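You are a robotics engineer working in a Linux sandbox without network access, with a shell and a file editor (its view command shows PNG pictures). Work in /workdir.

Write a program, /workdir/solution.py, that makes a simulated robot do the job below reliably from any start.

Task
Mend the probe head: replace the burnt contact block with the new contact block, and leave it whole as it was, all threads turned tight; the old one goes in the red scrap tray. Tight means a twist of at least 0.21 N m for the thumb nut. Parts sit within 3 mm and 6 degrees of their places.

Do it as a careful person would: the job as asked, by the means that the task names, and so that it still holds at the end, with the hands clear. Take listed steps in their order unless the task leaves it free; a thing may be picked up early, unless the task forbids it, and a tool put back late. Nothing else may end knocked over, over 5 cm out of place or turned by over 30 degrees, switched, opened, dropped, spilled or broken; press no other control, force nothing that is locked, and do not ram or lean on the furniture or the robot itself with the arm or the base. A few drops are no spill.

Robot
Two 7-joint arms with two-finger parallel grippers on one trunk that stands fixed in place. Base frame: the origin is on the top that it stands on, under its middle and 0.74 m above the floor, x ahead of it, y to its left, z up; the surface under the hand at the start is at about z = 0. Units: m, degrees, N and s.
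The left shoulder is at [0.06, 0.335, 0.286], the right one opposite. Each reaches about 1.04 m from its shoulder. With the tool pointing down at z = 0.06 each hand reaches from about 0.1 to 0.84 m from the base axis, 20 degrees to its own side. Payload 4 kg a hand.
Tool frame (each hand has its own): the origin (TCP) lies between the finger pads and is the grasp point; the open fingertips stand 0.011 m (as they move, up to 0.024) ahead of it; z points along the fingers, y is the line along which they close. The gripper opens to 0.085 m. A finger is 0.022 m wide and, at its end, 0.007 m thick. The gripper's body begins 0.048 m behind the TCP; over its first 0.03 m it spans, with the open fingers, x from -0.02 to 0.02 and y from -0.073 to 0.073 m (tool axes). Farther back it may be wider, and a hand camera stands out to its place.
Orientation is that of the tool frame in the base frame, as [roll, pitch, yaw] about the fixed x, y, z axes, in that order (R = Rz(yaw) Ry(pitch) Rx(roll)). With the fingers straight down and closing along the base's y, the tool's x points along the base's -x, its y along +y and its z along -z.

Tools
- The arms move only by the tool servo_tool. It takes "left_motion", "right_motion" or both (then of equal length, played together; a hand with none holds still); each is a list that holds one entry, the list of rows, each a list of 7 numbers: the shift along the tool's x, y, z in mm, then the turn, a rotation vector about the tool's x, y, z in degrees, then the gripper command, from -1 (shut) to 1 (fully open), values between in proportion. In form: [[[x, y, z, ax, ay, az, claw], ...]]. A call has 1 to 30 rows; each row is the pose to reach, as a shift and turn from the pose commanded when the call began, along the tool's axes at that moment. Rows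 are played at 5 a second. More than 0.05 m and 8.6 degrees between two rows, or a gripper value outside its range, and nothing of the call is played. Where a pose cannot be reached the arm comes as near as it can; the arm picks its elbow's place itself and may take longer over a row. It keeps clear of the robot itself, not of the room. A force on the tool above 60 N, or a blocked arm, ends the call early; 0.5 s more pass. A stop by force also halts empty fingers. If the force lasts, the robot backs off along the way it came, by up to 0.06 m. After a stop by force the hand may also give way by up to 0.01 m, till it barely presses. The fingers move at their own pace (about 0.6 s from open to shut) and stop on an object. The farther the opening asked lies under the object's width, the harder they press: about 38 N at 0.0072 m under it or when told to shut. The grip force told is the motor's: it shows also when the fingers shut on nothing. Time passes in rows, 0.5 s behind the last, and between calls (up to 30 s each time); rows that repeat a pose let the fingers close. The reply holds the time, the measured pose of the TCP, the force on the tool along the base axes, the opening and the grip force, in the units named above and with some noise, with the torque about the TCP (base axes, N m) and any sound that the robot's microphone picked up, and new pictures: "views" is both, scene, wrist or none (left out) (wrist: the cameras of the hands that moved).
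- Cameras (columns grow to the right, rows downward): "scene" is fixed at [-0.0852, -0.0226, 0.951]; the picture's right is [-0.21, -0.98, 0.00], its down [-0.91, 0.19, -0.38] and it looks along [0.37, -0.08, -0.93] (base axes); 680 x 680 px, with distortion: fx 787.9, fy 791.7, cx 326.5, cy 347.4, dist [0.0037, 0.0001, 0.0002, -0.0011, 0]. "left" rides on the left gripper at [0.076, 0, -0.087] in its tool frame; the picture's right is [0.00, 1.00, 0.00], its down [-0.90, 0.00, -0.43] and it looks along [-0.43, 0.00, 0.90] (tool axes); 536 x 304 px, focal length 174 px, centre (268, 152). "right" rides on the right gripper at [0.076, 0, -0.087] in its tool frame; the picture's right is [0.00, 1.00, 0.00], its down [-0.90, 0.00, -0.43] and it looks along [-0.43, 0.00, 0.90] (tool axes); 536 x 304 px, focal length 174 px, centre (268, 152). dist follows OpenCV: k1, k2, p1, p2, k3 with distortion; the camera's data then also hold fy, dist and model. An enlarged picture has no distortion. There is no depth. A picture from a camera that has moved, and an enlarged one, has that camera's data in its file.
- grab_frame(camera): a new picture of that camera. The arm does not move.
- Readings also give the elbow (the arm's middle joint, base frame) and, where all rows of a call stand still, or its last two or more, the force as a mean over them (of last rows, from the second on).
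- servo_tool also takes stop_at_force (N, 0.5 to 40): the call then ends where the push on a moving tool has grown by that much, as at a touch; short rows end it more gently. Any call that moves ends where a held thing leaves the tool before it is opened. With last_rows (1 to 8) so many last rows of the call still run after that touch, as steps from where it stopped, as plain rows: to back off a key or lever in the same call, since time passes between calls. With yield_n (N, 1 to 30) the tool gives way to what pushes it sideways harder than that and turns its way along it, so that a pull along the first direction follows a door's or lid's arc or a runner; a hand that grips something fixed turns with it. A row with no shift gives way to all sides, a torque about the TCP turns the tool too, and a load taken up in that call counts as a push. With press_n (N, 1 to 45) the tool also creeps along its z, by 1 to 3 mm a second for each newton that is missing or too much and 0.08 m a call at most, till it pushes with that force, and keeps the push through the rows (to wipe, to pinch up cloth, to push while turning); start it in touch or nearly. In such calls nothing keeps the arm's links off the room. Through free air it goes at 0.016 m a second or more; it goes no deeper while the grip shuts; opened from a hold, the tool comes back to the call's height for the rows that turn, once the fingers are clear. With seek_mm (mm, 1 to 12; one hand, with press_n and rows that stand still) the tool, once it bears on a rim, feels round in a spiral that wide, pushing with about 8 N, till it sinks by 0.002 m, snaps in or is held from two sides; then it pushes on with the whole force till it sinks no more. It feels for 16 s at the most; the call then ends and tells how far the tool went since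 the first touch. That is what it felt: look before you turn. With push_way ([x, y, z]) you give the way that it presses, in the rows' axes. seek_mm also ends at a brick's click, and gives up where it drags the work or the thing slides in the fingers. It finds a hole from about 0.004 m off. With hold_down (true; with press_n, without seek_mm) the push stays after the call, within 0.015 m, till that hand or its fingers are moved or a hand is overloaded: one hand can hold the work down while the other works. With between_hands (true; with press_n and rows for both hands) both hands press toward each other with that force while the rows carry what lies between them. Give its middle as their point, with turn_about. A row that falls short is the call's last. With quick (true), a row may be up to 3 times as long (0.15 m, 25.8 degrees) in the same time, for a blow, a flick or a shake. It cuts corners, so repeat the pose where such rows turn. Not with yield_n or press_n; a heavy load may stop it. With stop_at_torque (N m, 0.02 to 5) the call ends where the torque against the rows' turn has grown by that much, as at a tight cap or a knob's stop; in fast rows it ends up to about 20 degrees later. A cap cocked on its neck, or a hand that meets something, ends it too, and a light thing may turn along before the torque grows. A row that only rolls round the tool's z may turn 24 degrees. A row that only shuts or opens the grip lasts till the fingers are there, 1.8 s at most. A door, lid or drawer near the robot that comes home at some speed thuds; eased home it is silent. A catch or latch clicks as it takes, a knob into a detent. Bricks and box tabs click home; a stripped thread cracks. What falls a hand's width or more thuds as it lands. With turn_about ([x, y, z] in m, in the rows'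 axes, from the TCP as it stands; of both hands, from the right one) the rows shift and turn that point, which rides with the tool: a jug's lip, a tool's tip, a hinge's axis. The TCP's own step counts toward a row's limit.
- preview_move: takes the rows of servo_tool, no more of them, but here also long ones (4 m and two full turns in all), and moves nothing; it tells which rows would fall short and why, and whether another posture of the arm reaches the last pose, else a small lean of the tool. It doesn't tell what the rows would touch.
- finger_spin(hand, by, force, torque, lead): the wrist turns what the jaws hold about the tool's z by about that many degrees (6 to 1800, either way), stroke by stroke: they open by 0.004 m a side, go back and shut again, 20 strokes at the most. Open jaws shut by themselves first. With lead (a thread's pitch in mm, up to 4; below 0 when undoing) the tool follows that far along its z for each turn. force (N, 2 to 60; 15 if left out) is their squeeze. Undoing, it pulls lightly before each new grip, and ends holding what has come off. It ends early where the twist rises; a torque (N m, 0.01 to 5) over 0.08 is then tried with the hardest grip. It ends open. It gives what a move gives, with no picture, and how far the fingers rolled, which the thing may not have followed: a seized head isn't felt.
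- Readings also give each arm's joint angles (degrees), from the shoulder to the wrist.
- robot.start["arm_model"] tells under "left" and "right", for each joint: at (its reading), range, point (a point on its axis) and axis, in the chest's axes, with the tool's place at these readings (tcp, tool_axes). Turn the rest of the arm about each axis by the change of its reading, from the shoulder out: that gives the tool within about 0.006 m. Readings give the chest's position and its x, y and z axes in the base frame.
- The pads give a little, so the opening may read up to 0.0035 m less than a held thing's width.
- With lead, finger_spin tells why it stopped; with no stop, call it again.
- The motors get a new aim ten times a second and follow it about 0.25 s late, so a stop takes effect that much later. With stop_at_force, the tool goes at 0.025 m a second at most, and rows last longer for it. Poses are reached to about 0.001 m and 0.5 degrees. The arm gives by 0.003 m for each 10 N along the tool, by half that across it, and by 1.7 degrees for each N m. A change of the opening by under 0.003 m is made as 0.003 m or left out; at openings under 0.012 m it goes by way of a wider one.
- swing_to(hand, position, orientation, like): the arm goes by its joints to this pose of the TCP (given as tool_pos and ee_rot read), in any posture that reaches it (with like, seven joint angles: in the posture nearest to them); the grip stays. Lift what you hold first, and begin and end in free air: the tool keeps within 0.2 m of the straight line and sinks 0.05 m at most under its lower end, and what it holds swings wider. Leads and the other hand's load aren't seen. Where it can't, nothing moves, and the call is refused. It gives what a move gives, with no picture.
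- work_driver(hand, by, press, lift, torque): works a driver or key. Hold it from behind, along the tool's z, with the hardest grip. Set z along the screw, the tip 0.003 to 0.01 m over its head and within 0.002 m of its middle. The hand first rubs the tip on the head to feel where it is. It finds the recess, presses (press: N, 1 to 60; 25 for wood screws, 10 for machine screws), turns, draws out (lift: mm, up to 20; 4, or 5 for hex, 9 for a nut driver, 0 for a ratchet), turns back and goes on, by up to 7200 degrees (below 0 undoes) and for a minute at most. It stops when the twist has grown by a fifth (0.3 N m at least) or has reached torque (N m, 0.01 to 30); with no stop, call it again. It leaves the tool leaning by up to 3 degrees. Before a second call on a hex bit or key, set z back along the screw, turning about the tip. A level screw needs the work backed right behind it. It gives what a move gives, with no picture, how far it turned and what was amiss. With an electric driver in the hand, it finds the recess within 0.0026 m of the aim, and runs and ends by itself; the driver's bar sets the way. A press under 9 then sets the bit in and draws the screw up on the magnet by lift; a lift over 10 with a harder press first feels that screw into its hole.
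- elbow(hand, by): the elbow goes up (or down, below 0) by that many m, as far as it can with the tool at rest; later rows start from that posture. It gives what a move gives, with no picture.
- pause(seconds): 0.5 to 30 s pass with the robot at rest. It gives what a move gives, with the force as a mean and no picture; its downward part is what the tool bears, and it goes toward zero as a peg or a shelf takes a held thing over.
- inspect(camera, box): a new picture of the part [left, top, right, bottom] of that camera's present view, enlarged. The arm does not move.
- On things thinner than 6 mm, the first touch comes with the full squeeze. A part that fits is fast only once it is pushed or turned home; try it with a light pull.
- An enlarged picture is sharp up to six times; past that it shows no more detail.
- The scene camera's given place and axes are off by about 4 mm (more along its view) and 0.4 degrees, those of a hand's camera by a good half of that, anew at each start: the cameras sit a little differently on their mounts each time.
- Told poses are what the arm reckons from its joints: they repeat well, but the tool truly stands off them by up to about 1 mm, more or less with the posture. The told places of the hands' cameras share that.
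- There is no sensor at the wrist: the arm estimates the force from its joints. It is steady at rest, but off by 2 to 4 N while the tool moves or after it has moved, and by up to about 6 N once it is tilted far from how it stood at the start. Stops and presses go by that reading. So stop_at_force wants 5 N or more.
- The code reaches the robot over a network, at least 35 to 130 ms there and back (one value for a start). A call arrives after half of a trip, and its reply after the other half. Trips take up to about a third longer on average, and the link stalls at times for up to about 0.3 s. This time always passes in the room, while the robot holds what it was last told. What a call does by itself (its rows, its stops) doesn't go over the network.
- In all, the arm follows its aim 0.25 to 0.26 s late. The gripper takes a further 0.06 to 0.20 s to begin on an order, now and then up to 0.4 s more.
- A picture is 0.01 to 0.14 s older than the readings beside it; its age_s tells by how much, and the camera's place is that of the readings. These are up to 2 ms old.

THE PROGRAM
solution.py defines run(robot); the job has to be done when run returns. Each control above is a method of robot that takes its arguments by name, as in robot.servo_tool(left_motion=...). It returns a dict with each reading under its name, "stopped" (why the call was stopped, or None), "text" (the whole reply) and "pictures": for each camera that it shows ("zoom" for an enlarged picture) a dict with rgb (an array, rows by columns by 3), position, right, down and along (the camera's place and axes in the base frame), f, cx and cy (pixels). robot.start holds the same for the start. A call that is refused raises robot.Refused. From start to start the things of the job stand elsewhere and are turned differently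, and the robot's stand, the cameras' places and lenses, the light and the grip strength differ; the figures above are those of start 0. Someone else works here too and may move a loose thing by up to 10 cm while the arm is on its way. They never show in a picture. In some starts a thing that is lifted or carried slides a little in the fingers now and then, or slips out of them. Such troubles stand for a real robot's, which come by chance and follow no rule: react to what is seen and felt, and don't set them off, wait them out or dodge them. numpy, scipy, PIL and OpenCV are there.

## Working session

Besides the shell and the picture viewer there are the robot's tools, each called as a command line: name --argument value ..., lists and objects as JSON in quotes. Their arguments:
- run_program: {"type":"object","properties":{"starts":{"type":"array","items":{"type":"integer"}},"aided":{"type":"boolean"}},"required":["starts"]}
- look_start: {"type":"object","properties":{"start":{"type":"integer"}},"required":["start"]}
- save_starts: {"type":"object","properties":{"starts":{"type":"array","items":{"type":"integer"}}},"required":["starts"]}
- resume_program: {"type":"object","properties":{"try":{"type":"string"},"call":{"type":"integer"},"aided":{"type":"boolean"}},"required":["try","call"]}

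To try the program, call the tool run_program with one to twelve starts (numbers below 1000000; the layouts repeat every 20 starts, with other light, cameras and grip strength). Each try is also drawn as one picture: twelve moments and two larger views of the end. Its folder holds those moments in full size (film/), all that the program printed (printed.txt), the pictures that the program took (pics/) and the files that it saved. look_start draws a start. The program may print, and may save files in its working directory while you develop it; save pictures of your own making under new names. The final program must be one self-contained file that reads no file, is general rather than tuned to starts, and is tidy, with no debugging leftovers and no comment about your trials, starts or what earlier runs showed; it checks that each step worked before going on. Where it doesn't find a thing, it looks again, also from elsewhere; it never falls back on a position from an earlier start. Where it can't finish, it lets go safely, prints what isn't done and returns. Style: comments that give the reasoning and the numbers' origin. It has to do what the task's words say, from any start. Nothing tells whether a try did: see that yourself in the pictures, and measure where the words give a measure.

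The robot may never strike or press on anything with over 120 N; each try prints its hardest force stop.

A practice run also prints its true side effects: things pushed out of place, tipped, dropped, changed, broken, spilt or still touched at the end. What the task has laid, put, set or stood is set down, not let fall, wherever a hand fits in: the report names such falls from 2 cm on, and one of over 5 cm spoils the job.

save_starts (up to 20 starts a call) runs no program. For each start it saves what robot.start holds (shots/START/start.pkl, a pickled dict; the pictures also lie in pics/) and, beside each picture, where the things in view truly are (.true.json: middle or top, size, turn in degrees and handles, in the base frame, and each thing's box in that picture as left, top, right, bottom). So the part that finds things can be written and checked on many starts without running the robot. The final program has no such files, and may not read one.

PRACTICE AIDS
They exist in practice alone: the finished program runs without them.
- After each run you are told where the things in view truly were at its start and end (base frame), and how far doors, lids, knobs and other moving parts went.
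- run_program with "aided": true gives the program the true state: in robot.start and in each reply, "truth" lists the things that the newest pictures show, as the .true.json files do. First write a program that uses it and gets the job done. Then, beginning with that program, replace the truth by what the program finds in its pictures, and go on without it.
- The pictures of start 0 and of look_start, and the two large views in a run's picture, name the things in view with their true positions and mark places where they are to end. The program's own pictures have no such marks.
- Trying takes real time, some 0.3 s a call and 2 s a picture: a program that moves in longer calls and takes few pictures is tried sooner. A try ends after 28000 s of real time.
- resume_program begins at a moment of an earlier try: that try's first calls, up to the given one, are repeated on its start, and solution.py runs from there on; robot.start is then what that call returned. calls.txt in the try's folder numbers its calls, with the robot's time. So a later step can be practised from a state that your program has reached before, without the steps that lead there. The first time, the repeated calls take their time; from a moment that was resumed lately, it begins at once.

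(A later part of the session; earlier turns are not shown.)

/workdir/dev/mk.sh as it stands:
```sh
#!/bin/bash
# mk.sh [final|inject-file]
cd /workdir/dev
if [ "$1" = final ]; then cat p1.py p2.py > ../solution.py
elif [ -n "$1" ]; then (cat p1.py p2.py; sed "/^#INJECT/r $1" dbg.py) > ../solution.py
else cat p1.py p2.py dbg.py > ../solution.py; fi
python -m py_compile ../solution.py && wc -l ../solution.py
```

```bash
cd /workdir/dev && sed -n 1,480p p2.py
```

```text
# ---------------------------------------------------------------- the arms

WRIST = (0, 0, -0.31)  # in the tool frame, from the arm's model
WIDE = 0.085    # the jaws' full opening
TOUCH = 7       # N; the told force is off by up to 4 N in motion
STROKE = 240    # degrees; half of it to either side keeps the wrist well off its stops at 175
CLEAR = 0.07    # what is carried stays this high: the head, the tallest thing, reaches 0.058
HIGH = 0.42     # a hand this high turns freely over the leaflet, which reaches 0.265


class OutOfReach(Trouble):
    """This hand cannot see or get at a thing; the other one may."""


def down(point, yaw, tilt=0.0):
    """The tool pointing down, with its camera toward the bearing yaw and raised by tilt."""
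    return level(point, yaw) @ pose(turn=(180, 0, 0)) @ pose(turn=(0, tilt, 0))


def fingertip(gap):
    """How far (mm) the tips stand ahead of the TCP: an arc through the told 11 and 24 mm."""
    return np.sqrt(57 ** 2 - (gap / MM / 2 - 6.3) ** 2) - 33


def finger_solids(gap):
    """What the pads and their links hide from the hand's camera, in the tool frame."""
    side, tip = gap / MM / 2, fingertip(gap)
    pad = [rect(23, 9, tip, side + 4), rect(23, 9, tip - 38, side + 4)]
    links = [rect(28, 12, tip - 20, side + 11), rect(40, 60, -60, side / 2 + 40)]
    return [np.vstack(solid) * [1, mirror, 1] for solid in (pad, links) for mirror in (1, -1)]


def hand_balls(gap):
    """The hand as balls (x, y, z, radius) in the tool frame."""
    side, tip = gap / MM / 2, fingertip(gap)
    pad = [(x, side + 3.5, tip - z, 3.5) for x in (-7.5, 0, 7.5) for z in (3.5, 10.5, 17.5)]
    link = np.linspace((side + 10, tip - 30, 10), (side / 2 + 38, -62, 15), 5)
    finger = np.array(pad + [(x, *ball) for x in (-6, 6) for ball in link])
    body = [(0, 0, -95, 40), (0, 0, -130, 42)] + [(0, 0, z, 46) for z in range(-170, -330, -40)]
    fittings = [(81, 0, -96, 23), (60, 25, -165, 27), (60, -25, -165, 27), (-36, 0, -105, 24)]
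    return np.vstack([finger, finger * [1, -1, 1, 1], body, fittings]) * MM


class Arm:
    """One arm's readings and motions.

    Its twist is the tool's yaw counted from the line shoulder-tool, which is
    about the angle of the last joint.
    """

    def __init__(self, robot, side):
        self.robot, self.side = robot, side
        self.camera = Camera(robot, side)
        model = robot.start["arm_model"][side]
        self.shoulder = np.add(robot.start["chest position"], model["point"][1])
        self.shoulder_sense, self.wrist_sense = (np.sign(model["axis"][k][2]) for k in (0, 6))
        self.read(robot.start)
        self.aim, self.claw = self.pose, 1.0
        self.mount = inv(self.pose) @ self.camera.first.pose

    def read(self, reply):
        def told(key):
            return reply[f"{self.side}_{key}"]

        turn = Rotation.from_euler("xyz", told("ee_rot"), degrees=True).as_rotvec(degrees=True)
        self.pose = pose(told("tool_pos"), turn)
        self.gap, self.joints = told("finger_gap"), told("joint angles")
        self.lift, self.torque = told("contact_force")[2], told("moment")[2]

    def azimuth(self, point):
        return bearing(point - self.shoulder)

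    def twist(self, T):
        return wrap(bearing((T[0, 0] - T[1, 1], T[1, 0] + T[0, 1])) - self.azimuth(T[:3, 3]))

    def down(self, point, twist=0.0, tilt=0.0):
        return down(point, self.azimuth(point) + twist, tilt)

    def spans(self, T):
        """A quick test of reach: the wrist gets 0.243 to 0.725 from the shoulder."""
        reach = norm(apply(T, WRIST) - self.shoulder)
        return 0.27 < reach < 0.71 and abs(self.twist(T)) < 140

    def way(self, targets, step=0.03):
        """Poses a row apart through the targets, never twisting through the wrist's stops."""
        joint = self.wrist_sense * self.joints[6]
        twist = joint + wrap(self.twist(self.aim) - joint)
        limit, states = max(150, abs(twist) + 5), []
        for T in (self.aim, *targets):
            twist += wrap(self.twist(T) - twist)
            twist = wrap(twist) if abs(twist) > limit else twist
            yaw = self.azimuth(T[:3, 3]) + twist
            states.append(np.r_[T[:3, 3], yaw, turn_of(T @ inv(down((0, 0, 0), yaw)))])
        rows = []
        for a, b in zip(states, states[1:]):
            turn = abs(b[3] - a[3]) + norm(b[4:] - a[4:])  # a row may turn by 8.6 degrees
            count = int(np.ceil(max(norm(b[:3] - a[:3]) / step, turn / 8.4) - 1e-6))
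            rows += list(np.linspace(a, b, count + 1)[1:])
        return [pose(s[:3], s[4:]) @ down((0, 0, 0), s[3]) for s in rows + states[-1:]]

    def motion(self, poses, claw):
        rows, last = [], np.zeros(3)
        for T in poses:
            step = inv(self.aim) @ T
            turn = turn_of(step)
            last = turn * (1 - 360 / norm(turn)) if norm(turn - last) > 180 else turn
            rows.append(np.r_[step[:3, 3] / MM, last, claw].tolist())
        return {f"{self.side}_motion": [rows]}

    def can_reach(self, route, last, gap):
        """Whether the arm gets to the route's end, and on to the last pose, clear of the robot."""
        poses = self.way(route)
        poses = poses[::-(len(poses) // 12 + 1)][::-1] + [last]
        text = self.robot.preview_move(**self.motion(poses, 2 * gap / WIDE - 1))["text"]
        short = re.search(r"row (\d+, )*(\d+)", text)  # the rows that would fall short
        return not short or int(short[2]) < len(poses) - 1

    def play(self, targets, step=0.03, **stops):
        """Move through the targets; returns why the arm stopped early, if it did."""
        poses = self.way(targets, step)
        for first in range(0, len(poses), 30):
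            rows = poses[first:first + 30]
            reply = self.robot.servo_tool(**self.motion(rows, self.claw), **stops)
            self.read(reply)
            self.aim = self.pose if reply["stopped"] else rows[-1]
            if reply["stopped"]:
                return reply["stopped"]
        return None

    def go(self, *targets, step=0.03):
        """Move through free air, as near to the last target as the arm gets."""
        for _ in range(2):
            stopped = self.play(targets, step)
            if stopped:
                raise Trouble(stopped)
            miss = inv(self.aim) @ self.pose
            if norm(miss[:3, 3]) < 0.002 and norm(turn_of(miss)) < 1.5:
                # About half of a miss recurs, so the next move makes up for that half.
                self.aim = self.aim @ pose(miss[:3, 3] / 2, turn_of(miss) / 2)
                return
            self.aim, targets = self.pose, targets[-1:]

    def raised(self, T, z):
        """T raised to the height z; above 0.15 m, only as far as the elbow stays bent."""
        wrist = apply(T, WRIST) - self.shoulder
        ceiling = T[2, 3] - wrist[2] + np.sqrt(max(0.68 ** 2 - wrist[:2] @ wrist[:2], 0))
        return shifted(T, max(min(z, max(ceiling, 0.15)) - T[2, 3], 0) * UP)

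    def rise(self, z):
        if self.aim[2, 3] < z - MM:
            self.go(self.raised(self.aim, z))

    def raise_elbow(self):
        if abs(self.joints[2]) > 30:  # the upper arm's roll is 0 with the elbow on top
            self.read(self.robot.elbow(hand=self.side, by=0.3))

    def contorted(self):
        """Whether the elbow hangs low, or the shoulder or the wrist is half a turn round.

        Then joints' stops lie amid the work, and the arm gives way with its elbow.
        """
        return abs(self.joints[2]) > 70 or (self.joints[5] < 0 and abs(self.joints[4]) > 70)

    def unwind(self):
        """High up and at easy reach, swing into the plain posture with the elbow on top."""
        self.rise(HIGH)
        azimuth = self.azimuth(self.pose[:3, 3])
        point = apply(level(self.shoulder * [1, 1, 0], azimuth), (0.44, 0, HIGH))
        like = [float(self.shoulder_sense * azimuth), 18, 0, 65, 0, 97, 0]
        try:
            self.read(self.robot.swing_to(hand=self.side, position=point.tolist(),
                                          orientation=[180, 0, float(azimuth)], like=like))
            self.aim = self.pose
        except self.robot.Refused as refusal:
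            print(f"  the {self.side} arm keeps its posture: {refusal}")

    def jaws(self, gap):
        claw = min(2 * gap / WIDE - 1, 1.0)
        if claw != self.claw:
            self.claw = claw
            self.play([])

    def look(self, points=None):
        """A picture, enlarged to these points if there are any, with the fingers masked."""
        view = self.camera.whole() if points is None else self.camera.enlarged(
            self.camera.first.pixels(apply(inv(self.pose @ self.mount), points)))
        view.hidden = view.cover([apply(self.pose, solid) for solid in finger_solids(self.gap)])
        return view


# ---------------------------------------------------------------- finding and handling parts

# hold: the part's pose in the tool frame.  tilt: the tool's, when it lays the part down.
# square: the grip is straight and central, so the part can be put in place with it.
Grasp = namedtuple("Grasp", "hold width tilt square")


class Part:
    def __init__(self, name, shape):
        self.name, self.shape = name, shape
        self.pose = None    # where it was last seen or let go
        self.home = None    # its place on the head


class Handler:
    """Finds the parts, and picks up, carries and sets down one at a time."""

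    def __init__(self, robot):
        self.hand, self.other = Arm(robot, "left"), Arm(robot, "right")
        self.main = self.hand           # the arm that works on the head
        self.scene = Camera(robot, "scene")
        self.nuts = [Part("first thumb nut", NUT), Part("second thumb nut", NUT)]
        self.plate, self.tray = Part("clamp plate", PLATE), Part("scrap tray", TRAY)
        self.burnt, self.new = Part("burnt block", BURNT_BLOCK), Part("new block", NEW_BLOCK)
        self.parts = [*self.nuts, self.plate, self.burnt, self.new]
        self.head = None
        self.held = self.grasp = None   # the part last gripped, and how it is held if it still is
        self.troubles = Trouble, robot.Refused
        self.tried = []                 # tool poses of the earlier picks in this move of a part
        views = [self.scene.first, self.hand.camera.first, self.other.camera.first]
        self.bench = Bench(views)
        for part in (self.plate, self.new, self.tray):
            part.pose = next(iter(self.bench.candidates(views, part.shape)), None)

    # -------- getting about

    def leaflet(self, margin=0.012):
        """Its card and its prop as obstacles; their place is known to about 0.01 m."""
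        card = self.bench.leaflet @ pose(turn=(60, 0, 0))
        return [box(card, rect(420, 306, 0, y=153), margin),
                box(self.bench.leaflet, LEAFLET[4:], margin)]

    def obstacles(self, but=None, leaflet_margin=0.012):
        bench = box(pose((0, 0, -2)), np.zeros((1, 3)), 2)
        boxes = [bench, *self.leaflet(leaflet_margin)]
        if self.head is not None:  # board, base, pocket and studs
            for length, width, z, x in ((191, 101, 8, 0), (143, 61, 24, 0), (56, 36, 28, 0),
                                        (10, 10, 51, STUD), (10, 10, 51, -STUD)):
                corners = np.vstack([rect(length, width, 0), rect(length, width, z)])
                boxes.append(box(self.head @ pose((x, 0, 0)), corners))
        if self.tray.pose is not None:
            for yaw, length, y in ((0, 140, 50), (180, 140, 50), (90, 110, 65), (270, 110, 65)):
                wall = np.vstack([rect(length, 10, -15, y), rect(length, 10, 15, y)])
                boxes.append(box(self.tray.pose @ level((0, 0, 0), yaw), wall))
        return boxes + [box(part.pose, solid) for part in self.parts for solid in part.shape.solids
                        if part is not but and part.pose is not None]

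    @staticmethod
    def room(boxes, T, gap):
        """The least distance between the boxes and the hand at T."""
        balls = hand_balls(gap)
        return (clearance(boxes, apply(T, balls[:, :3])) - balls[:, 3]).min()

    def from_other_hand(self, points):
        """How far the arm, reaching out to these points, stays from the other arm's hand."""
        arm = np.linspace(self.hand.shoulder[:2], points[..., :2], 8)
        return norm(arm - self.other.pose[:2, 3], axis=-1).min(0)

    def crowding(self, points):
        """By how much a hand at these points lacks room to turn; its camera sweeps 0.105 m."""
        flat = points[..., :2]
        inside = -outside(self.bench.border, flat.reshape(-1, 2)).reshape(flat.shape[:-1])
        spare = [clearance(self.leaflet(), points + 0.09 * UP) - 0.115,
                 inside - 0.13,                                         # walls may stand there
                 norm(flat, axis=-1) - 0.16,                            # the trunk
                 norm(flat - self.other.shoulder[:2], axis=-1) - 0.18,
                 self.from_other_hand(points) - 0.18,
                 norm(flat - self.hand.shoulder[:2], axis=-1) - 0.3,    # its own reach
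                 0.68 - norm(flat - self.hand.shoulder[:2], axis=-1)]
        return -np.clip(spare, None, 0).sum(0)

    def route(self, target):
        """Up, across and down to the target, by the best bend round what stands tall."""
        z = max(self.hand.aim[2, 3], target[2, 3])
        up, over = (self.hand.raised(T, z) for T in (self.hand.aim, target))
        a, b = up[:3, 3], over[:3, 3]
        bends = (a + b) / 2 + np.mgrid[-10:11, -10:11, 0:1].reshape(3, -1).T * 0.03
        # Each centimetre of room that is lacking adds the way's length once more.
        cost = sum(norm(bends - end, axis=1) ** 1.01
                   * (1 + 100 * self.crowding(np.linspace(end, bends, 12)).mean(0))
                   for end in (a, b))
        turning = self.hand.way([up, over], step=9)
        bend = turning[(len(turning) - 1) // 2].copy()
        bend[:3, 3] = bends[cost.argmin()]
        return [up, bend, over, target]

    def travel(self, target):
        """Follow the route, watching the posture; closely so while a tilted hand straightens."""
        poses = self.hand.way(self.route(target))
        leg = 4 if tilt_of(self.hand.aim) < 170 else len(poses)
        for first in range(0, len(poses), leg):
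            self.hand.go(*poses[first:first + leg])
            self.hand.raise_elbow()
            if self.hand.contorted():
                self.hand.unwind()
                self.hand.go(*self.route(target))
                return

    def wrist_off_walls(self, T):
        """A tilted hand must not lean out over the bench's edge, where a wall may stand."""
        tool, wrist = outside(self.bench.border, apply(T, [(0, 0, 0), WRIST])[:, :2])
        return wrist < max(-0.08, tool + 0.01)

    def feasible(self, first, last, gap, boxes, margin):
        """Whether the hand can travel to the first pose and go straight on to the last."""
        between = [shifted(first, by) for by in np.linspace(0, last[:3, 3] - first[:3, 3], 8)]
        return (self.hand.spans(first) and self.hand.spans(last) and self.wrist_off_walls(last)
                and self.from_other_hand(last[:3, 3]) > 0.13
                and all(self.room(boxes, T, gap) > margin for T in reversed(between))
                and self.hand.can_reach(self.route(first), last, gap))

    def use(self, arm):
        """Work with this arm; the other parks above the leaflet's height, out of its way."""
        if arm is self.hand:
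            return
        spots = self.bench.cells[::4, ::4].reshape(-1, 3) + HIGH * UP
        places = [part.pose[:2, 3] for part in (*self.parts, self.tray) if part.pose is not None]
        swept = np.linspace(self.other.shoulder[:2], [*places, self.other.pose[:2, 3]], 12)
        distance = norm(spots[:, None, :2] - swept.reshape(-1, 2), axis=2).min(1)
        out = spots - self.hand.shoulder
        cost = (5 * self.crowding(spots) - distance.clip(0, 0.4) + 0.1 * norm(out, axis=1)
                + (out[:, 0] < 0.1) + (norm(out, axis=1) > 0.5))  # its reach at this height
        self.hand.jaws(WIDE)
        self.hand.rise(0.2)
        self.travel(self.hand.down(spots[cost.argmin()]))
        self.hand, self.other = self.other, self.hand
        if self.hand.contorted():
            self.hand.unwind()

    # -------- looking

    def close_up(self, part, rough, slack):
        """A Sighting of the part from where the hand is."""
        margin = np.array(list(product((-slack, slack), repeat=3))) / 2
        view = self.hand.look((apply(rough, part.shape.corners)[:, None] + margin).reshape(-1, 3))
        return Sighting(self.without_twin(view, part), part.shape, rough, slack)

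    def without_twin(self, view, part):
        """Mask the other nut, so that it is not taken for this one."""
        view.hidden |= view.cover([apply(twin.pose, 1.3 * NUT.corners) for twin in self.nuts
                                   if part.shape is NUT and twin is not part
                                   and twin.pose is not None])
        return view

    def measure(self, part, rough, spread):
        """The part's pose from one close-up, where it is known but for this spread."""
        sighting = self.close_up(part, rough, 0.015)
        leans = (0, 20, -20) if spread[3] > 1 else (0,)
        fits = [fit([sighting], [rough @ pose(turn=(*lean, yaw)) for yaw in (0, 10, -10)], spread)
                for lean in product(leans, leans)]
        # One view tells a lean poorly, so a leaning fit has to be clearly the better.
        agreement, T = max(fits, key=lambda f: f[0] - 0.002 * tilt_of(inv(rough) @ f[1]))
        if agreement < 0.4:
            raise Trouble(f"the {part.name} does not show where it should be")
        return T

    def still_there(self, part):
        sighting = self.close_up(part, part.pose, 0.025)
        return len(sighting.outline) > 20 and np.mean(sighting.misfit(part.pose, False) < 5) > 0.9

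    def viewpoints(self, point, shape, twist):
        """Two tool poses side by side that see the point, from as nearly overhead as may be."""
        boxes = self.obstacles()
        stands = ((0.03, 0), (0.09, 0), (-0.03, 0), (0.14, 30), (-0.1, -15))
        for (back, tilt), higher, turn in product(stands, (0, 0.07), (0, 50, -50, 110, -110)):
            T = self.hand.down(np.r_[point[:2], 0.095 + shape.radius + higher], twist + turn)
            pair = [T @ pose((-back, y, 0), (0, tilt, 0)) for y in (-0.04, 0.04)]
            if self.feasible(*pair, WIDE, boxes, 0.01):
                return pair
        return []

    def examine(self, part, guess, twist):
        """(agreement, pose) of the part near the guess, lying any way up, from two viewpoints."""
        sightings = []
        for viewpoint in self.viewpoints(guess[:3, 3], part.shape, twist):
            self.travel(viewpoint)
            blobs = self.without_twin(self.hand.look(), part).blobs(part.shape, guess[2, 3])
            near = sorted((T for _, T in blobs if apart(T, guess) < 0.045),
                          key=lambda T: apart(T, guess))
            if not near:
                break
            sightings.append(self.close_up(part, near[0], 0.025))
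        if sum(len(s.outline) > 20 for s in sightings) < 2:
            return 0.0, None
        starts = [level(crossing(sightings), yaw) for yaw in range(0, 360, 25)]
        ways = [((0, 0, 0), 0.001)] + [(rest, 10) for rest in part.shape.rests]  # level, or not
        fits = [fit(sightings, [T @ pose(turn=rest) for T in starts], (10, 10, 10, lean, lean, 20))
                for rest, lean in ways]
        # Nothing floats above the head, or sinks into the mat by more than the camera's error.
        lowest = -0.008 if self.hand is self.main else -0.014
        fits = [(agreement * (lowest < part.shape.foot(T) < 0.065), T) for agreement, T in fits]
        # Between fits that are about as good, things lie flat, and on the mat.
        agreement, T = max(fits, key=lambda f: f[0] + 0.04 * (abs(wrap(tilt_of(f[1]), 180)) < 2)
                           + 0.03 * (abs(part.shape.foot(f[1])) < 0.0025))
        # The plate's sides look alike: its top is the one that faces up, or the way it leant.
        if part is self.plate and T[:3, 2] @ (guess[:3, 2] + UP) < 0:
            T = T @ pose(turn=(180, 0, 0))
        # Fits are good to 1 mm and 3 degrees, and to twice that for small parts down on the mat.
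        # What is that near to level, or to the mat, is so.
        if tilt_of(T) < (4 if T[2, 3] > 0.03 or part is self.plate else 7):
            T = level(T[:3, 3], bearing(T[:, 0]))
        foot = part.shape.foot(T)
        return agreement, shifted(T, -foot * UP) if foot < 0.0025 else T

    def guesses(self, part):
        """Rough poses for the part: where it was, what shows from here, then from all about."""
        last = self.hand.pose if part.pose is None else part.pose
        tried = [] if part.pose is None else [part.pose]
        yield from list(tried)
        posts = [self.hand.down(apply(level(self.hand.shoulder * [1, 1, 0], azimuth), (r, 0, 0.24)))
                 for r in (0.36, 0.56) for azimuth in range(-75, 76, 30)]
        posts = [T for T in posts if self.crowding(T[:3, 3]) == 0]
        for post in [None, *sorted(posts, key=lambda T: apart(T, last))]:
            if post is not None:
                if not self.feasible(post, post, WIDE, self.obstacles(), 0.02):
                    continue
                self.travel(post)
            views = [self.without_twin(v, part) for v in (self.hand.look(), self.scene.whole())]
            for T in self.bench.candidates(views, part.shape)[:3]:
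                if all(norm((T - old)[:2, 3]) > 0.03 for old in tried):
                    tried.append(T)
                    yield T

    def identify(self, part, guess):
        """The part's pose if it is near the guess; a doubtful look is repeated from elsewhere."""
        best, found = 0.0, None
        for twist in (0, 100, -100):
            agreement, T = self.examine(part, guess, twist)
            if agreement > best:
                best, found = agreement, T
            if best > 0.7:
                break
        return found if best > 0.55 else None

    def locate(self, part):
        for guess in self.guesses(part):
            found = self.identify(part, guess)
            if found is not None:
                part.pose = found
                return
        raise OutOfReach(f"the {part.name} is nowhere to be seen")

    # -------- picking up and setting down

    def grasps(self, part):
        """(cost, Grasp) for each way to take the part as it lies.

        The tool can lay a part down at tilts from -30 (the camera nears the mat) to 60
        (the wrist does).  So picking at one tilt and laying at another turns the part
        by up to 90 degrees; lean is what it then still lacks to stand upright.  From
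        15 degrees it settles by itself, from 90 it takes another turn.
        """
        view = self.hand.look()
        white = view.mask("white")
        for (faces, width, deepest, reluctance), side, lean, tilt in product(
                part.shape.grips, (90, -90), (0, 15, -15, 90, -90, 180), range(-30, 61, 15)):
            pitched = faces @ level((0, 0, 0), side) @ pose(turn=(0, 180 + lean + tilt, 0))
            slope, slant = abs((part.pose @ pitched)[2, 1]), 180 - tilt_of(part.pose @ pitched)
            if slope > 0.8 or slant > 63:  # a finger, or the wrist, would meet the mat
                continue
            # The tips pass the middle of the gripped faces by depth, off centre by aside.
            for depth, aside in product((8.5, 5.5, 2.5), (0, 6, -6)):
                tips = pitched @ pose((aside * MM, 0, depth * MM))
                pad = apply(tips, np.vstack([rect(22, 0, 0), rect(22, 0, -30)]))
                hold = inv(tips @ pose((0, 0, -fingertip(width) * MM)))
                laid = down((0, 0, 0), 0, tilt) @ hold
                square = lean == tilt == aside == 0 and reluctance < 100
                # For a full hold on the thin plate, the tips may stand 3 mm under it.
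                under = part.shape.foot(laid) - apply(laid, pad)[:, 2].min()
                if apply(inv(faces), pad)[:, 2].min() < -deepest or under > 0.003 * square:
                    continue
                T = part.pose @ inv(hold)
                tries = sum(apart(T, old) < 0.02 and abs(T[:3, 1] @ old[:3, 1]) > 0.9
                            for old in self.tried)
                # The white boards on the mat are 6 mm high: a finger that meets one grips askew.
                swept = apply(part.pose @ tips, np.vstack([rect(22, width / MM + more, 0)
                                                           for more in (8, 32)]))
                on_board = (swept[:, 2] < 0.01) & view.shows(white, swept)
```

```bash
cd /workdir/dev && sed -n 480,975p p2.py
```

```text
                on_board = (swept[:, 2] < 0.01) & view.shows(white, swept)
                # Best is a deep, square grip from straight above that has not failed yet.
                cost = (reluctance + 60 * (not square) + 2 * abs(lean) + 0.3 * abs(tilt)
                        + 0.5 * slant + 50 * slope - 5 * depth + abs(aside) + 60 * tries ** 2
                        + 250 * on_board.any() + 0.1 * abs(self.hand.twist(T)))
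                yield cost, Grasp(hold, width, tilt, square)

    def plan_pick(self, part):
        """(grasp, tool pose above it, tool pose at it, opening) for the best feasible grasp."""
        # In a tight spot the jaws open less.  For a part that has come to rest against the
        # leaflet, as a last resort its margin goes too: the hand descends by feel.
        ways = [(0, 0.018, self.obstacles(part)), (20, 0.008, self.obstacles(part)),
                (300, 0.008, self.obstacles(part, leaflet_margin=-0.003))]
        options = [(cost + extra, grasp, grasp.width + spare, boxes)
                   for cost, grasp in self.grasps(part) for extra, spare, boxes in ways]
        for _, grasp, gap, boxes in sorted(options, key=lambda option: option[0]):
            T = part.pose @ inv(grasp.hold)
            back = UP - T[2, 1] * T[:3, 1]  # upward, but along the pads
            above = shifted(T, back * max(0.035, 0.1 - T[2, 3]) / back[2])
            fits_shut = self.room(boxes, T, grasp.width) > -0.0005
            if fits_shut and self.feasible(above, T, gap, boxes, 0):
                return grasp, above, T, gap
        raise OutOfReach(f"the {self.hand.side} hand cannot get at the {part.name}")

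    def close_on(self, part, T, width):
        """Go down to T by feel, shut the jaws and check what they hold."""
        touched = self.hand.play([T], 0.005, stop_at_force=TOUCH + 2)
        if apart(self.hand.pose, T) > 0.005:
            raise Trouble(f"the fingers did not get down to the {part.name}")
        if touched:
            self.hand.play([shifted(self.hand.aim, 0.0015 * UP)])  # a low ledge: grip just above
        self.held = part
        self.hand.jaws(0)
        if abs(self.hand.gap - width) > 0.0045:  # the pads give by up to 0.0035
            self.hand.jaws(max(self.hand.gap, width) + 0.008)
            raise Trouble(f"the jaws missed the {part.name}")

    def pick(self, part):
        grasp, above, T, gap = self.plan_pick(part)
        self.hand.jaws(gap)
        self.travel(above)
        if not self.still_there(part):
            raise Trouble(f"the {part.name} has been moved")
        self.tried.append(T)
        self.close_on(part, T, grasp.width)
        self.grasp = grasp

    def carried(self, part, T):
        """The tool pose over T at which the held part clears everything on the mat."""
        return shifted(T, (CLEAR - part.shape.foot(T @ self.grasp.hold)) * UP)

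    def holding(self):
        return self.grasp is not None and self.hand.gap > 0.004

    def check_hold(self, part):
        if abs(self.hand.gap - self.grasp.width) > 0.0045:
            if part.shape.foot(self.hand.pose @ self.grasp.hold) < CLEAR - 0.005:
                self.let_go(part)  # this low, the jaws may have shut on another part
            raise Trouble(f"the {part.name} has slipped")

    def lift(self, part):
        self.hand.go(self.carried(part, self.hand.aim), step=0.008)
        self.check_hold(part)

    def touch_down(self, part, T):
        """Lower the held part till it bears on something; how far above T that is."""
        touched = self.hand.play([shifted(T, -0.008 * UP)], 0.002, stop_at_force=TOUCH)
        self.check_hold(part)
        if not touched and self.hand.lift < TOUCH:
            raise Trouble(f"there is nothing under the {part.name}")
        return self.hand.pose[2, 3] - T[2, 3]

    def let_go(self, part):
        part.pose, self.grasp = self.hand.pose @ self.grasp.hold, None
        self.hand.jaws(self.hand.gap + 0.012)
        self.hand.rise(0.1)

    def set_down(self, part, T):
        """From above T, set the held part on what is there; it may have slid by 0.015 m."""
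        self.hand.play([shifted(T, 0.018 * UP)], 0.005, stop_at_force=TOUCH)
        if self.touch_down(part, T) > 0.015:
            raise Trouble(f"something lies where the {part.name} was to go")
        self.let_go(part)

    def lay_down(self, part):
        """Lay the held part on the nearest roomy patch of bare mat, as upright as it goes."""
        views, cells = (self.hand.look(), self.scene.whole()), self.bench.cells
        bare = np.any([view.shows(view.mask("mat"), cells) for view in views], axis=0)
        free = ndimage.distance_transform_edt(ndimage.binary_closing(bare)) * Bench.CELL
        for near in self.parts:  # the fingers will need room round the other parts too
            if near is not part and near.pose is not None:
                around = box(near.pose, near.shape.corners, 0.02)
                free = np.minimum(free, clearance([around], cells))
        tilt, boxes = self.grasp.tilt, self.obstacles(but=part)
        # Righting a part takes a tilted hand.  That needs more mat, and reaches best when it
        # lies across the arm; after an edgewise grip, the next one is a quarter turn on.
        righting = abs(tilt) > 15 or tilt_of(self.grasp.hold) < 145
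        need = max(part.shape.radius + 0.025, 0.095 * righting)
        twists = (90, -90, 0) if righting and abs(self.grasp.hold[1, 2]) < 0.5 else (0, 60, -60)
        # The other arm should reach the place too, and has to if the part is meant for it.
        beyond_other = abs(norm(cells[..., :2] - self.other.shoulder[:2], axis=-1) - 0.48) - 0.17
        cost = (norm(cells[..., :2] - self.hand.pose[:2, 3], axis=-1) + 30 * (need - free).clip(0)
                + 15 * self.crowding(cells)
                + (15 if self.other is self.main else 3) * beyond_other.clip(0))
        for old in self.tried:  # where the part has lain already, it would fare no better
            cost += 0.2 * (norm(cells[..., :2] - old[:2, 3], axis=-1) < 0.04)
        # Held on edge, the plate is leant well past its balance, so that it settles top up.
        roll = -40 * round(self.grasp.hold[1, 2]) * (part is self.plate)
        for _ in range(20):
            spot = cells.reshape(-1, 3)[cost.argmin()]
            for twist in twists:
                T = self.hand.down(spot, twist, tilt) @ pose(turn=(roll, 0, 0))
                laid = T @ self.grasp.hold
                T = shifted(T, spot - (*laid[:2, 3], part.shape.foot(laid)))
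                outline = apply(T @ self.grasp.hold, part.shape.corners)[:, :2]
                if outside(outline, cells[free <= 0][:, :2]).min() > 0.005 and self.feasible(
                        self.carried(part, T), T, self.hand.gap + 0.012, boxes, -MM):
                    self.travel(self.carried(part, T))
                    self.set_down(part, T)
                    return
            cost[norm(cells - spot, axis=-1) < 0.04] = np.inf
        raise Trouble(f"there is no room to lay the {part.name} down")

    def free_hand(self):
        """Lay down what is still carried, or note about where it fell; open and draw back."""
        part = self.held
        for _ in range(3):
            if self.holding():
                self.grasp = self.grasp._replace(width=self.hand.gap)
                try:
                    self.lift(part)
                    self.lay_down(part)
                except self.troubles as trouble:
                    print(f"  {trouble}")
        if self.holding():  # no better place was found: straight down, by touch
            self.hand.play([shifted(self.hand.aim, -self.hand.aim[2, 3] * UP)], 0.003,
                           stop_at_force=TOUCH)
            self.let_go(part)
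        if self.grasp is not None:
            part.pose, self.grasp = level((*self.hand.pose[:2, 3], 0.02)), None
        if self.hand.claw == -1:
            self.hand.jaws(self.hand.gap + 0.012)
        self.hand.rise(0.1)


# ---------------------------------------------------------------- the job

NUT_GRASP = Grasp(pose((0, 0, 0.018), (180, 0, 0)), 0.027, 0, True)  # pads on the whole disc
LEAD = MM / 360     # the studs' thread: 1 mm a turn


class Job(Handler):
    def __init__(self, robot):
        super().__init__(robot)

        def strain(arm):
            # An arm works best 0.48 m out.  The head has to lie within 0.14 of that, whereas
            # the other arm can help with the tray and the new block.
            off = [0 if part.pose is None else abs(norm(part.pose[:2, 3] - arm.shoulder[:2]) - 0.48)
                   for part in (self.plate, self.new, self.tray)]
            return max(off[0], 0.14), max(off[0] + 0.08, *off[1:])

        self.other, self.hand = sorted((self.hand, self.other), key=strain)
        self.main = self.other

    def steps(self):
        first, second = self.nuts
        return [("find the probe head", self.find_head),
                ("find the new block", lambda: self.find(self.new)),
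                ("take off the first thumb nut", lambda: self.lay_aside(first)),
                ("take off the second thumb nut", lambda: self.lay_aside(second)),
                ("take off the clamp plate", lambda: self.lay_aside(self.plate)),
                ("put the burnt block in the tray", self.scrap),
                ("fit the new block", lambda: self.mount(self.new)),
                ("fit the clamp plate", self.clamp),
                ("screw on the first thumb nut", lambda: self.mount(first)),
                ("screw on the second thumb nut", lambda: self.mount(second)),
                ("turn both nuts tight", self.tighten),
                ("check the result", self.check)]

    # -------- the head

    def find_head(self):
        """The head is the blue plate with two nuts on it, at the studs' distance and height."""
        for arm in (self.hand, self.other):
            arm.rise(HIGH)
        self.use(self.main)
        for guess in self.guesses(self.plate):
            guess = level((*guess[:2, 3], NUT_HOME), bearing(guess[:, 0]))
            a, b = (self.identify(nut, guess @ pose((x, 0, 0)))
                    for nut, x in zip(self.nuts, (-STUD, STUD)))
            if a is not None and b is not None and abs(apart(a, b) - 2 * STUD) < 0.006:
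                self.place_head(level((a + b)[:3, 3] * [0.5, 0.5, 0], bearing((b - a)[:, 3])))
                if any(self.calibrate(turn) for turn in (0, 15, -15)):
                    return
                raise Trouble("the views of the probe head do not agree")
        raise Trouble("the probe head is nowhere to be seen")

    def place_head(self, head):
        self.head = head
        homes = [(-STUD, NUT_HOME), (STUD, NUT_HOME), (0, PLATE_HOME), (0, BLOCK_HOME)]
        for part, (x, z) in zip(self.parts, homes):
            part.pose = part.home = head @ pose((x, 0, z))
        self.new.home = self.burnt.home

    def calibrate(self, turn):
        """Tell the head's place from the camera's mounting error, which turns with the wrist.

        Returns whether the views agree: to 0.3 mm, where 0.1 is usual.
        """
        seen = []
        for x, z, twist in ((0, 0.2, 0), (0, 0.11, 120), (STUD, 0.1, 60), (-STUD, 0.1, 20),
                            (STUD, 0.1, -20), (-STUD, 0.1, -60), (0, 0.11, -120)):
            over = self.hand.down(apply(self.head, (x, 0, z)), twist + turn)
            self.travel(over @ pose((-0.015, 0, 0)))
            for nut in self.nuts:
                sighting = self.close_up(nut, nut.home, 0.02)
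                starts = [nut.home @ level(up * MM * UP, yaw)
                          for up in (0, 7, -7) for yaw in (0, 15)]
                agreement, T = fit([sighting], starts, (10, 10, 10, 0.1, 0.1, 30))
                if agreement > 0.65:  # the middle of its top face is what a view fixes best
                    top = (0, 0, NUT.half[2])
                    seen.append((sighting.view.pose, apply(inv(self.head) @ nut.home, top),
                                 apply(inv(sighting.view.pose) @ T, top)))
        if len(seen) < 6:
            return False

        def head(x):
            return self.head @ level((x[0] * MM, x[1] * MM, 0), x[2])

        def misfit(x):  # a view tells the direction about three times as well as the distance
            rows = []
            for camera, point, found in seen:
                due = apply(inv(camera @ nudge(x[3:])) @ head(x), point)
                rows += [*(due[:2] - found[:2] * due[2] / found[2]), 0.3 * (due[2] - found[2])]
            return np.array(rows) / MM

        # The views fix all but the camera's turn, which is told to within 0.4 degrees.
        x = solve(misfit, (30,) * 6 + (0.4,) * 3, (5, 2.5, 1.2, 0.6))
        if np.median(abs(misfit(x))) > 0.3:
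            return False
        self.hand.camera.error = nudge(x[3:])
        self.place_head(head(x))
        return True

    # -------- the threads

    def grip_nut(self, nut, twist):
        """Wind the open hand back, see how high the nut stands on its stud, and grip it."""
        def at_nut():
            return self.hand.down(np.r_[nut.home[:2, 3], nut.pose[2, 3] + 0.018], twist)

        self.hand.jaws(0.04)
        if apart(self.hand.pose, at_nut()) > 0.015:
            self.travel(shifted(at_nut(), 0.03 * UP))
        else:
            self.hand.go(at_nut())
        rough = level((*nut.home[:2, 3], nut.pose[2, 3]))
        nut.pose = self.measure(nut, rough, (0.5, 0.5, 5, 0.3, 0.3, 30))
        self.close_on(nut, at_nut(), NUT_GRASP.width)

    def turn_nut(self, nut, by, **stops):
        """Turn the gripped nut about its stud, following the thread; above 0 undoes it."""
        start = inv(nut.home) @ self.hand.aim
        angles = np.linspace(0, by, int(np.ceil(abs(by) / 8.3)) + 1)[1:]
        return self.hand.play([nut.home @ level((0, 0, a * LEAD), a) @ start for a in angles],
                              **stops)

    def comes_away(self):
        """Try a pull of 3 mm: on a nut that holds, the arm gives instead, with 10 N."""
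        before, aim = self.hand.pose[2, 3], self.hand.aim
        self.hand.play([shifted(aim, (before + 0.003 - aim[2, 3]) * UP)], 0.0015)
        if self.hand.pose[2, 3] - before > 0.002 and self.hand.lift > -4:
            return True
        self.hand.play([aim])
        return False

    def unscrew(self, nut):
        for _ in range(18):  # the thread is 6.5 turns long: ten strokes
            self.grip_nut(nut, -STROKE / 2)
            self.turn_nut(nut, STROKE)
            if nut.pose[2, 3] > NUT_ON_TIP - 0.003 and self.comes_away():
                self.grasp = NUT_GRASP
                return
        raise Trouble(f"the {nut.name} does not come off")

    def screw_on(self, nut):
        """Start the held nut on its thread, and run it down till the last turn or so."""
        for _ in range(3):
            self.seat(nut, 0.004, 0.0025, STROKE / 2)
            self.turn_nut(nut, -STROKE, stop_at_torque=0.4)
            self.check_hold(nut)
            if not self.comes_away():
                break
            self.lift(nut)
        else:
            raise Trouble(f"the {nut.name} does not take the thread")
        nut.pose, self.grasp = self.hand.pose @ self.grasp.hold, None
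        for _ in range(12):
            self.grip_nut(nut, STROKE / 2)
            self.turn_nut(nut, -STROKE, stop_at_torque=0.4)
            if nut.pose[2, 3] - STROKE * LEAD < NUT_HOME + 0.0013:
                self.free_hand()
                return
        raise Trouble(f"the {nut.name} does not run down")

    def try_twist(self, nut):
        """Turn the nut on in short steps, for a stroke at most; True if it was tight already.

        At about 0.5 N m, over twice the twist asked, the nut's corners force the jaws
        apart.  That shows surely in the opening, whereas the told torque wanders by 0.1.
        """
        self.grip_nut(nut, STROKE / 2)
        gaps, torques = [self.hand.gap], [self.hand.torque]
        for _ in range(STROKE // 8):
            self.turn_nut(nut, -8)
            gaps.append(self.hand.gap)
            torques.append(self.hand.torque)
            if gaps[-1] - min(gaps) > 0.001 and np.ptp(torques) > 0.3:
                break
        self.free_hand()
        return len(gaps) <= 9  # the jaws meet a corner within 60 degrees

    def tighten(self):
        """Tighten the nuts by turns, since each eases the other, till neither goes on."""
        firm = 0
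        for nut in self.nuts[::-1] * 10:
            try:
                firm = firm + 1 if self.try_twist(nut) else 0
            except self.troubles as trouble:
                print(f"  {trouble}")
                self.free_hand()
                firm = 0
            if firm == 2:
                return
        raise Trouble("the nuts do not come tight")

    # -------- moving the parts

    def seat(self, part, lead_in, tolerance, twist=0):
        """Lower the held part onto its place, which it meets lead_in before it is home.

        The part is measured in the fingers on the way down, as it may have slid.  If
        it bears on a rim all the same, a millimetre to each side is tried.
        """
        home = part.home if part.shape is not NUT else level((*part.home[:2, 3], NUT_ON_TIP))

        def tool(aside=(0, 0)):
            alike = [home @ level((*aside, 0), yaw) @ inv(self.grasp.hold)
                     for yaw in range(0, 360, part.shape.period)]
            return min(alike, key=lambda T: abs(self.hand.twist(T) - twist))

        def measure_hold():
            T = self.measure(part, self.hand.pose @ self.grasp.hold, (1.5, 1.5, 5, 1.5, 1.5, 10))
            hold = inv(self.hand.pose) @ T
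            if tilt_of(hold) < 165:
                raise Trouble(f"the {part.name} sits askew in the fingers")
            self.grasp = self.grasp._replace(hold=hold)

        self.travel(self.carried(part, tool()))
        measure_hold()
        for aside in MM * np.array([(0, 0), (0, 0), (1, 0), (-1, 0), (0, 1), (0, -1)]):
            self.hand.go(shifted(tool(aside), (lead_in + 0.008) * UP), step=0.01)
            measure_hold()
            self.hand.go(shifted(tool(aside), (lead_in + 0.004) * UP))
            if self.touch_down(part, tool(aside)) < tolerance:
                return
        raise Trouble(f"the {part.name} does not go home")

    def move(self, part, arrived, deliver, any_hand=True):
        """Look, pick and deliver until the part is seen to have arrived."""
        arm, self.tried = self.main, []
        for _ in range(16):  # one fall may take five picks to mend
            try:
                self.free_hand()
                self.use(arm)
                self.hand.jaws(WIDE)
                self.locate(part)
                if arrived():
                    return
                if part.shape is NUT and norm((part.pose - part.home)[:2, 3]) < 0.003:
                    self.unscrew(part)
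                else:
                    self.pick(part)
                self.lift(part)
                if self.grasp.square and (any_hand or self.hand is self.main):
                    deliver()
                else:
                    self.lay_down(part)
                    arm = self.main
            except self.troubles as trouble:
                print(f"  {trouble}")
                if isinstance(trouble, OutOfReach):
                    arm = self.other
        raise Trouble(f"sixteen attempts at the {part.name} have failed")

    def find(self, part):
        self.move(part, lambda: True, None)

    def in_tray(self, part):
        return self.tray.pose is not None and (
            abs(inv(self.tray.pose) @ part.pose)[:3, 3] < (0.062, 0.047, 0.018)).all()

    def lay_aside(self, part):
        def arrived():
            return tilt_of(part.pose) < 1 and part.shape.foot(part.pose) < MM

        self.move(part, arrived, lambda: self.lay_down(part))

    def scrap(self):
        block, tray = self.burnt, self.tray

        def place():
            boxes, gap = self.obstacles(but=block), self.grasp.width + 0.012
            for tilt, x, y, twist in product((0, 10, -10), (0, 0.025, -0.025), (0, 0.012, -0.012),
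                                             (0, 45, -45, 90)):
                spot = np.r_[apply(tray.pose, (x, y, 0))[:2], 0.004]  # the tray's floor
                T = self.hand.down(spot, twist, tilt)
                T = shifted(T, (spot[2] - block.shape.foot(T @ self.grasp.hold)) * UP)
                if self.feasible(self.carried(block, T), T, gap, boxes, 0.005):
                    return T
            raise OutOfReach(f"the {self.hand.side} hand cannot reach into the tray")

        def deliver():
            for _ in range(3):
                T = place()
                self.travel(self.carried(block, T))
                if self.still_there(tray):
                    return self.set_down(block, T)
                self.locate(tray)
            raise Trouble("the tray does not stay in its place")

        self.find(tray)
        self.move(block, lambda: self.in_tray(block), deliver)

    def mount(self, part):
        def arrived():  # inside the 3 mm and 6 degrees allowed, even before it is clamped
            off = inv(part.home) @ part.pose
            askew = 0 if part.shape is NUT else abs(wrap(bearing(off[:, 0]), 180))
            return (norm(off[:2, 3]) < 0.002 and abs(off[2, 3]) < 0.0028
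                    and max(tilt_of(off), askew) < 4)

        def deliver():
            if part.shape is NUT:
                return self.screw_on(part)
            # The plate meets the block's pins 21 mm up, the block its guides 4 mm up.
            self.seat(part, *((0.021, 0.006) if part is self.plate else (0.005, 0.003)))
            return self.let_go(part)

        self.move(part, arrived, deliver, any_hand=False)

    def clamp(self):
        """Fit the plate.  It also rests on the bare studs, so the block must show in it."""
        top = apply(self.new.home, np.vstack([rect(x, 10, 11.5) for x in range(3, 31, 3)]))
        for _ in range(2):
            try:
                self.mount(self.plate)
                view = self.hand.look(apply(self.plate.home, PLATE.corners))
                if view.shows(view.mask("cream"), top).mean() > 0.3:
                    return
            except self.troubles as trouble:
                print(f"  {trouble}")
            self.lay_aside(self.plate)
            self.mount(self.new)
        raise Trouble("the clamp plate does not go on over the new block")

    def check(self):
        """Tight nuts stand as low as at first only if nothing is caught under the plate."""
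        for nut in self.nuts:
            self.find(nut)
            if apart(nut.pose, nut.home) > 0.002:
                raise Trouble(f"the {nut.name} is not home")
        self.scrap()

    def withdraw(self):
        try:
            self.free_hand()
            self.hand.rise(0.15)
        except self.troubles as trouble:
            print(f"The {self.hand.side} hand could not draw clear: {trouble}")


def run(robot):
    job, steps = None, [("look at the bench", None)]
    try:
        job = Job(robot)
        steps = job.steps()
        while steps:
            steps[0][1]()
            print(f"Done: {steps.pop(0)[0]}")
    except (Trouble, robot.Refused) as trouble:
        print(f"Stopped: {trouble}.  Not done: {'; '.join(name for name, _ in steps)}.")
    if job is not None:
        job.withdraw()
```

```bash
cd /workdir/dev && cat t25.py; cat dbg.py; ./mk.sh
```

```text
import sys; sys.path.insert(0,'/tmp')
from sol import *; import pickle,types,json,glob
np.set_printoptions(precision=2,suppress=True,linewidth=200)
A=[];N=[]
for n in range(500,560):
    rb=types.SimpleNamespace(start=pickle.load(open('../shots/%d/start.pkl'%n,'rb')),Refused=KeyError); j=Job(rb)
    th={t['name']:t for f in glob.glob(f'/workdir/shots/{n}/pics/*.true.json') for t in json.load(open(f))['things'] if 'centre' in t}
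    e=[999 if p.pose is None else (norm(p.pose[:2,3]-th[k]['centre'][:2])/MM if k in th else -1) for p,k in ((j.plate,'clamp plate'),(j.new,'new contact block'),(j.tray,'red scrap tray'))]
    L=th['leaflet']; d=(apply(inv(j.bench.leaflet),L['centre'])[:2]-(0,.0965))/MM; y=wrap(bearing(j.bench.leaflet[:,0])-L['yaw'])
    rgb=np.float32(j.main.camera.first.rgb); m=j.main.camera.first.mask('mat'); grain=np.median(abs(rgb-cv2.GaussianBlur(rgb,(0,0),1.5))[m])
    A.append([*d,y,*j.main.camera.cast,grain]); N.append(n)
    if max(e)>30 or min(e)<0 or abs(d).max()>13 or abs(y)>3: print(n,j.main.side,np.int32(e),np.int32(d),int(y))
A=np.array(A); print(A.mean(0),A.std(0),A.min(0),A.max(0),sep='\n'); print([N[k] for k in A.argmin(0)],[N[k] for k in A.argmax(0)])


# ================================================================ DEV ONLY
import time as _time, traceback as _tb, pickle as _pk, builtins as _bi
np.set_printoptions(precision=1, suppress=True, linewidth=200)
_LOG = open('log.txt', 'w'); _G = dict(clock=0, truth=None, t0=_time.time(), n=0, job=None); _IMS = []; _FITS = []
def log(*a):
    _LOG.write('%6.1f ' % _G['clock'] + ' '.join(('%.4g' % x) if isinstance(x, float) else str(x) for x in a) + '\n'); _LOG.flush()
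def print(*a):
    log('>>', *a)
    if not a[0].startswith('Done'): _bi.print('%d' % _G['clock'], *[str(x)[:150] for x in a])
class _Robot:
    def __init__(s, r): s._r = r; s.start = r.start; s.Refused = r.Refused
    def __getattr__(s, k):
        def f(**kw):
            r = getattr(s._r, k)(**kw); _G['n'] += 1
            _G['clock'] = r.get('clock', _G['clock'])
            if _G['job'] and 'left_finger_force' in r: _G['F'] = r[_G['job'].hand.side + '_finger_force']
            if r.get('pictures'): _G['truth'] = r.get('truth')
            if k == 'preview_move' and 'every row' not in r['text']: log('preview', len(list(kw.values())[0][0]), r['text'][:330])
            if k in ('servo_tool', 'elbow', 'swing_to'):
                e = [l[:200] for l in r['text'].split('\n') if not l.startswith(('left_', 'right_', 'chest', 'clock', 'stops so far', 'hardest press')) and 'joints allow' not in l]
                if e or k == 'elbow': log(k, np.int32(r[(_G['job'].hand.side if _G['job'] else 'left') + '_joint angles']), e)
            return r
        return f
_NAMES = {NUT: 'thumb nut', PLATE: 'clamp plate', NEW_BLOCK: 'new contact block', BURNT_BLOCK: 'burnt contact block', TRAY: 'red scrap tray'}
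def _P(T): return '%s y%.1f t%.1f' % (T[:3, 3] / MM, bearing(T[:, 0]), tilt_of(T))
def _draw(s, T, label):
    im = s.view.rgb.copy(); im[s.view.hidden] = im[s.view.hidden] // 2 + np.uint8([30, 0, 30])
    cv2.drawContours(im, cv2.findContours(np.uint8(s.patch), cv2.RETR_LIST, 1)[0], -1, (0, 255, 255))
    for S in s.shape.solids: cv2.polylines(im, [cv2.convexHull(np.int32(s.view.project(apply(T, S)) * 16))], True, (255, 0, 255), 1, cv2.LINE_AA, 4)
    im = cv2.resize(im, (322, 182), interpolation=cv2.INTER_AREA)
    cv2.putText(im, label, (3, 14), 0, 0.45, (0, 0, 0), 3); cv2.putText(im, label, (3, 14), 0, 0.45, (255, 255, 255), 1)
    _IMS.append(im)
_fit = fit
def fit(S, starts, spread):
    q, T = _fit(S, starts, spread); sh = S[0].shape; o = ''
    ts = [t for t in _G['truth'] or [] if t['name'] == _NAMES[sh] and 'centre' in t]; t = None
    if ts:
        t = min(ts, key=lambda t: norm(t['centre'] - T[:3, 3]))
        o = 'ERR %s y%.1f t%d' % ((T[:3, 3] - t['centre']) / MM, wrap(bearing(T[:, 0]) - t['yaw'], sh.period), t['tilt'])
    log('fit%d' % len(S), _NAMES[sh][:9], '%.2f' % q, _P(T), o)
    if len(S) > 1: _G['S'] = S
    if (spread[0] > 0.6 or q < 0.65) and (len(S) == 1 or spread[3] < 0.01):
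        if len(S) == 1 and spread[3] > 0.2: _draw(S[0], T, '%d fit%d %.2f' % (_G['clock'], len(S), q))
        if spread[3] != 0.1: _FITS.append(dict(clock=_G['clock'], name=_NAMES[sh], q=q, T=T, start=starts[0], truth=t, tool=_G['job'].hand.pose, gap=_G['job'].hand.gap, cast=_G['job'].hand.camera.cast,
            views=[dict(png=cv2.imencode('.png', s.view.rgb)[1].tobytes(), pose=s.view.pose, focal=s.view.focal, centre=s.view.centre, hidden=np.packbits(s.view.hidden), rough=s.rough, slack=s.slack) for s in S]))
    return q, T
_si = Sighting.__init__
def _si2(s, view, shape, rough, slack): _si(s, view, shape, rough, slack); s.rough = rough; s.slack = slack; _G['sighting'] = s
Sighting.__init__ = _si2
def _hook(cls, name, after):
    old = getattr(cls, name)
    def new(s, *a, **k):
        r = old(s, *a, **k); after(s, r, *a); return r
    setattr(cls, name, new)
_hook(Job, '__init__', lambda s, r, *a: (_G.update(job=s), log('main', s.main.side)))
_hook(Job, 'calibrate', lambda s, r, t: log('CAL', r, _P(s.head), s.hand.camera.error[:3, 3] / MM, turn_of(s.hand.camera.error)))
_hook(Job, 'use', lambda s, r, a: (log('parked', s.other.side, _P(s.other.pose), s.other.joints), _G.update(arm=a)) if _G.get('arm') is not a else 0)
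_hook(Job, 'plan_pick', lambda s, r, p: log('PICK', p.name, 'w', r[0].width, 'tilt', r[0].tilt, 'sq', r[0].square, _P(r[2]), 'twist %d' % s.hand.twist(r[2]), 'gap', r[3], 'hold', _P(r[0].hold)))
_hook(Job, 'close_on', lambda s, r, p, T, w: log('closed', s.hand.gap, 'F', _G['F'], (s.hand.pose - T)[:3, 3] / MM, 'fz', s.hand.lift))
_hook(Job, 'touch_down', lambda s, r, p, T: log('TOUCH', p.name, (s.hand.pose - T)[:3, 3] / MM, 'fz', s.hand.lift, 'hold', _P(s.grasp.hold)))
_Z = []
_hook(Arm, 'read', lambda s, r, a: _Z.append('%.1f/%.0f' % (s.pose[2, 3] / MM, s.lift)))
_hook(Job, 'comes_away', lambda s, r: log('pull', r, *_Z[-2 if r else -3:]))
_hook(Arm, 'unwind', lambda s, r: log('SWUNG', s.side, _P(s.pose), s.joints))
_hook(Job, 'still_there', lambda s, r, p: (log('still', p.name, r), _draw(_G['sighting'], p.pose, '%d still %s' % (_G['clock'], r))))
def _ex(s, r, p, g, tw):
    log('EXAM', p.name, tw, '%.2f' % r[0], None if r[1] is None else _P(r[1]))
    if r[1] is not None:
        for k in _G['S']: _draw(k, r[1], '%d exam %.2f' % (_G['clock'], r[0]))
_hook(Job, 'examine', _ex)
_TW = []
_hook(Job, 'turn_nut', lambda s, r, n, by: _TW.append('%d/%d' % (round(s.hand.gap * 1e4), round(s.hand.torque * 100))) if abs(by) < 30 else log('stroke', by, s.hand.gap, 'mz', s.hand.torque, 'fz', s.hand.lift, 'q3', s.hand.joints[2]))
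_hook(Job, 'try_twist', lambda s, r, n: (log('TWIST', n.name[:5], r, *_TW), _TW.clear()))
#INJECT
_run = run
def run(robot):
    try: _run(_Robot(robot))
    except Exception: _bi.print(_tb.format_exc()[-900:]); log(_tb.format_exc())
    _bi.print('clock %d calls %d real %d' % (_G['clock'], _G['n'], _time.time() - _G['t0']))
    _pk.dump(_FITS[:70], open('fits.pkl', 'wb'))
    for k in range(0, min(len(_IMS), 216), 36):
        ims = _IMS[k:k + 36]; ims += [ims[0] * 0] * (-len(ims) % 6)
        cv2.imwrite('sheet%d.jpg' % (k // 36), np.vstack([np.hstack(ims[i:i + 6]) for i in range(0, len(ims), 6)])[..., ::-1])
1547 ../solution.py
```

```bash
cd /workdir/dev && cat p1.py p2.py > /tmp/sol.py && sed -i 's/^for n in range(500,560):/for n in [k for k in range(500,560) if k!=521]:/' t25.py && timeout 560 python t25.py; ./mk.sh final
```

```text
507 right [25 12  3] [  9 -14] 0
511 right [16  9 38] [2 2] 0
531 right [14 16 40] [ 2 -3] -1
535 right [40 -1  2] [5 0] 1
537 left [11  3 -1] [-2  1] 0
541 right [30 12  8] [ 1 -3] 0
544 right [ 21 999   4] [-6  0] 0
546 right [ 18 878   3] [1 3] -1
549 right [ 9 11  3] [ 29 -22] -1
552 right [22  0  3] [  9 -19] 1
[ 2.35 -2.16  0.12  0.01  0.   92.75  0.97]
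[ 5.78  5.58  1.11  0.04  0.04 12.76  0.37]
[-10.84 -22.46  -2.    -0.08  -0.1   69.32   0.47]
[ 29.3   10.26   3.     0.14   0.08 125.1    1.65]
[534, 549, 512, 544, 525, 524, 512] [549, 524, 557, 506, 505, 556, 503]
1462 ../solution.py
```

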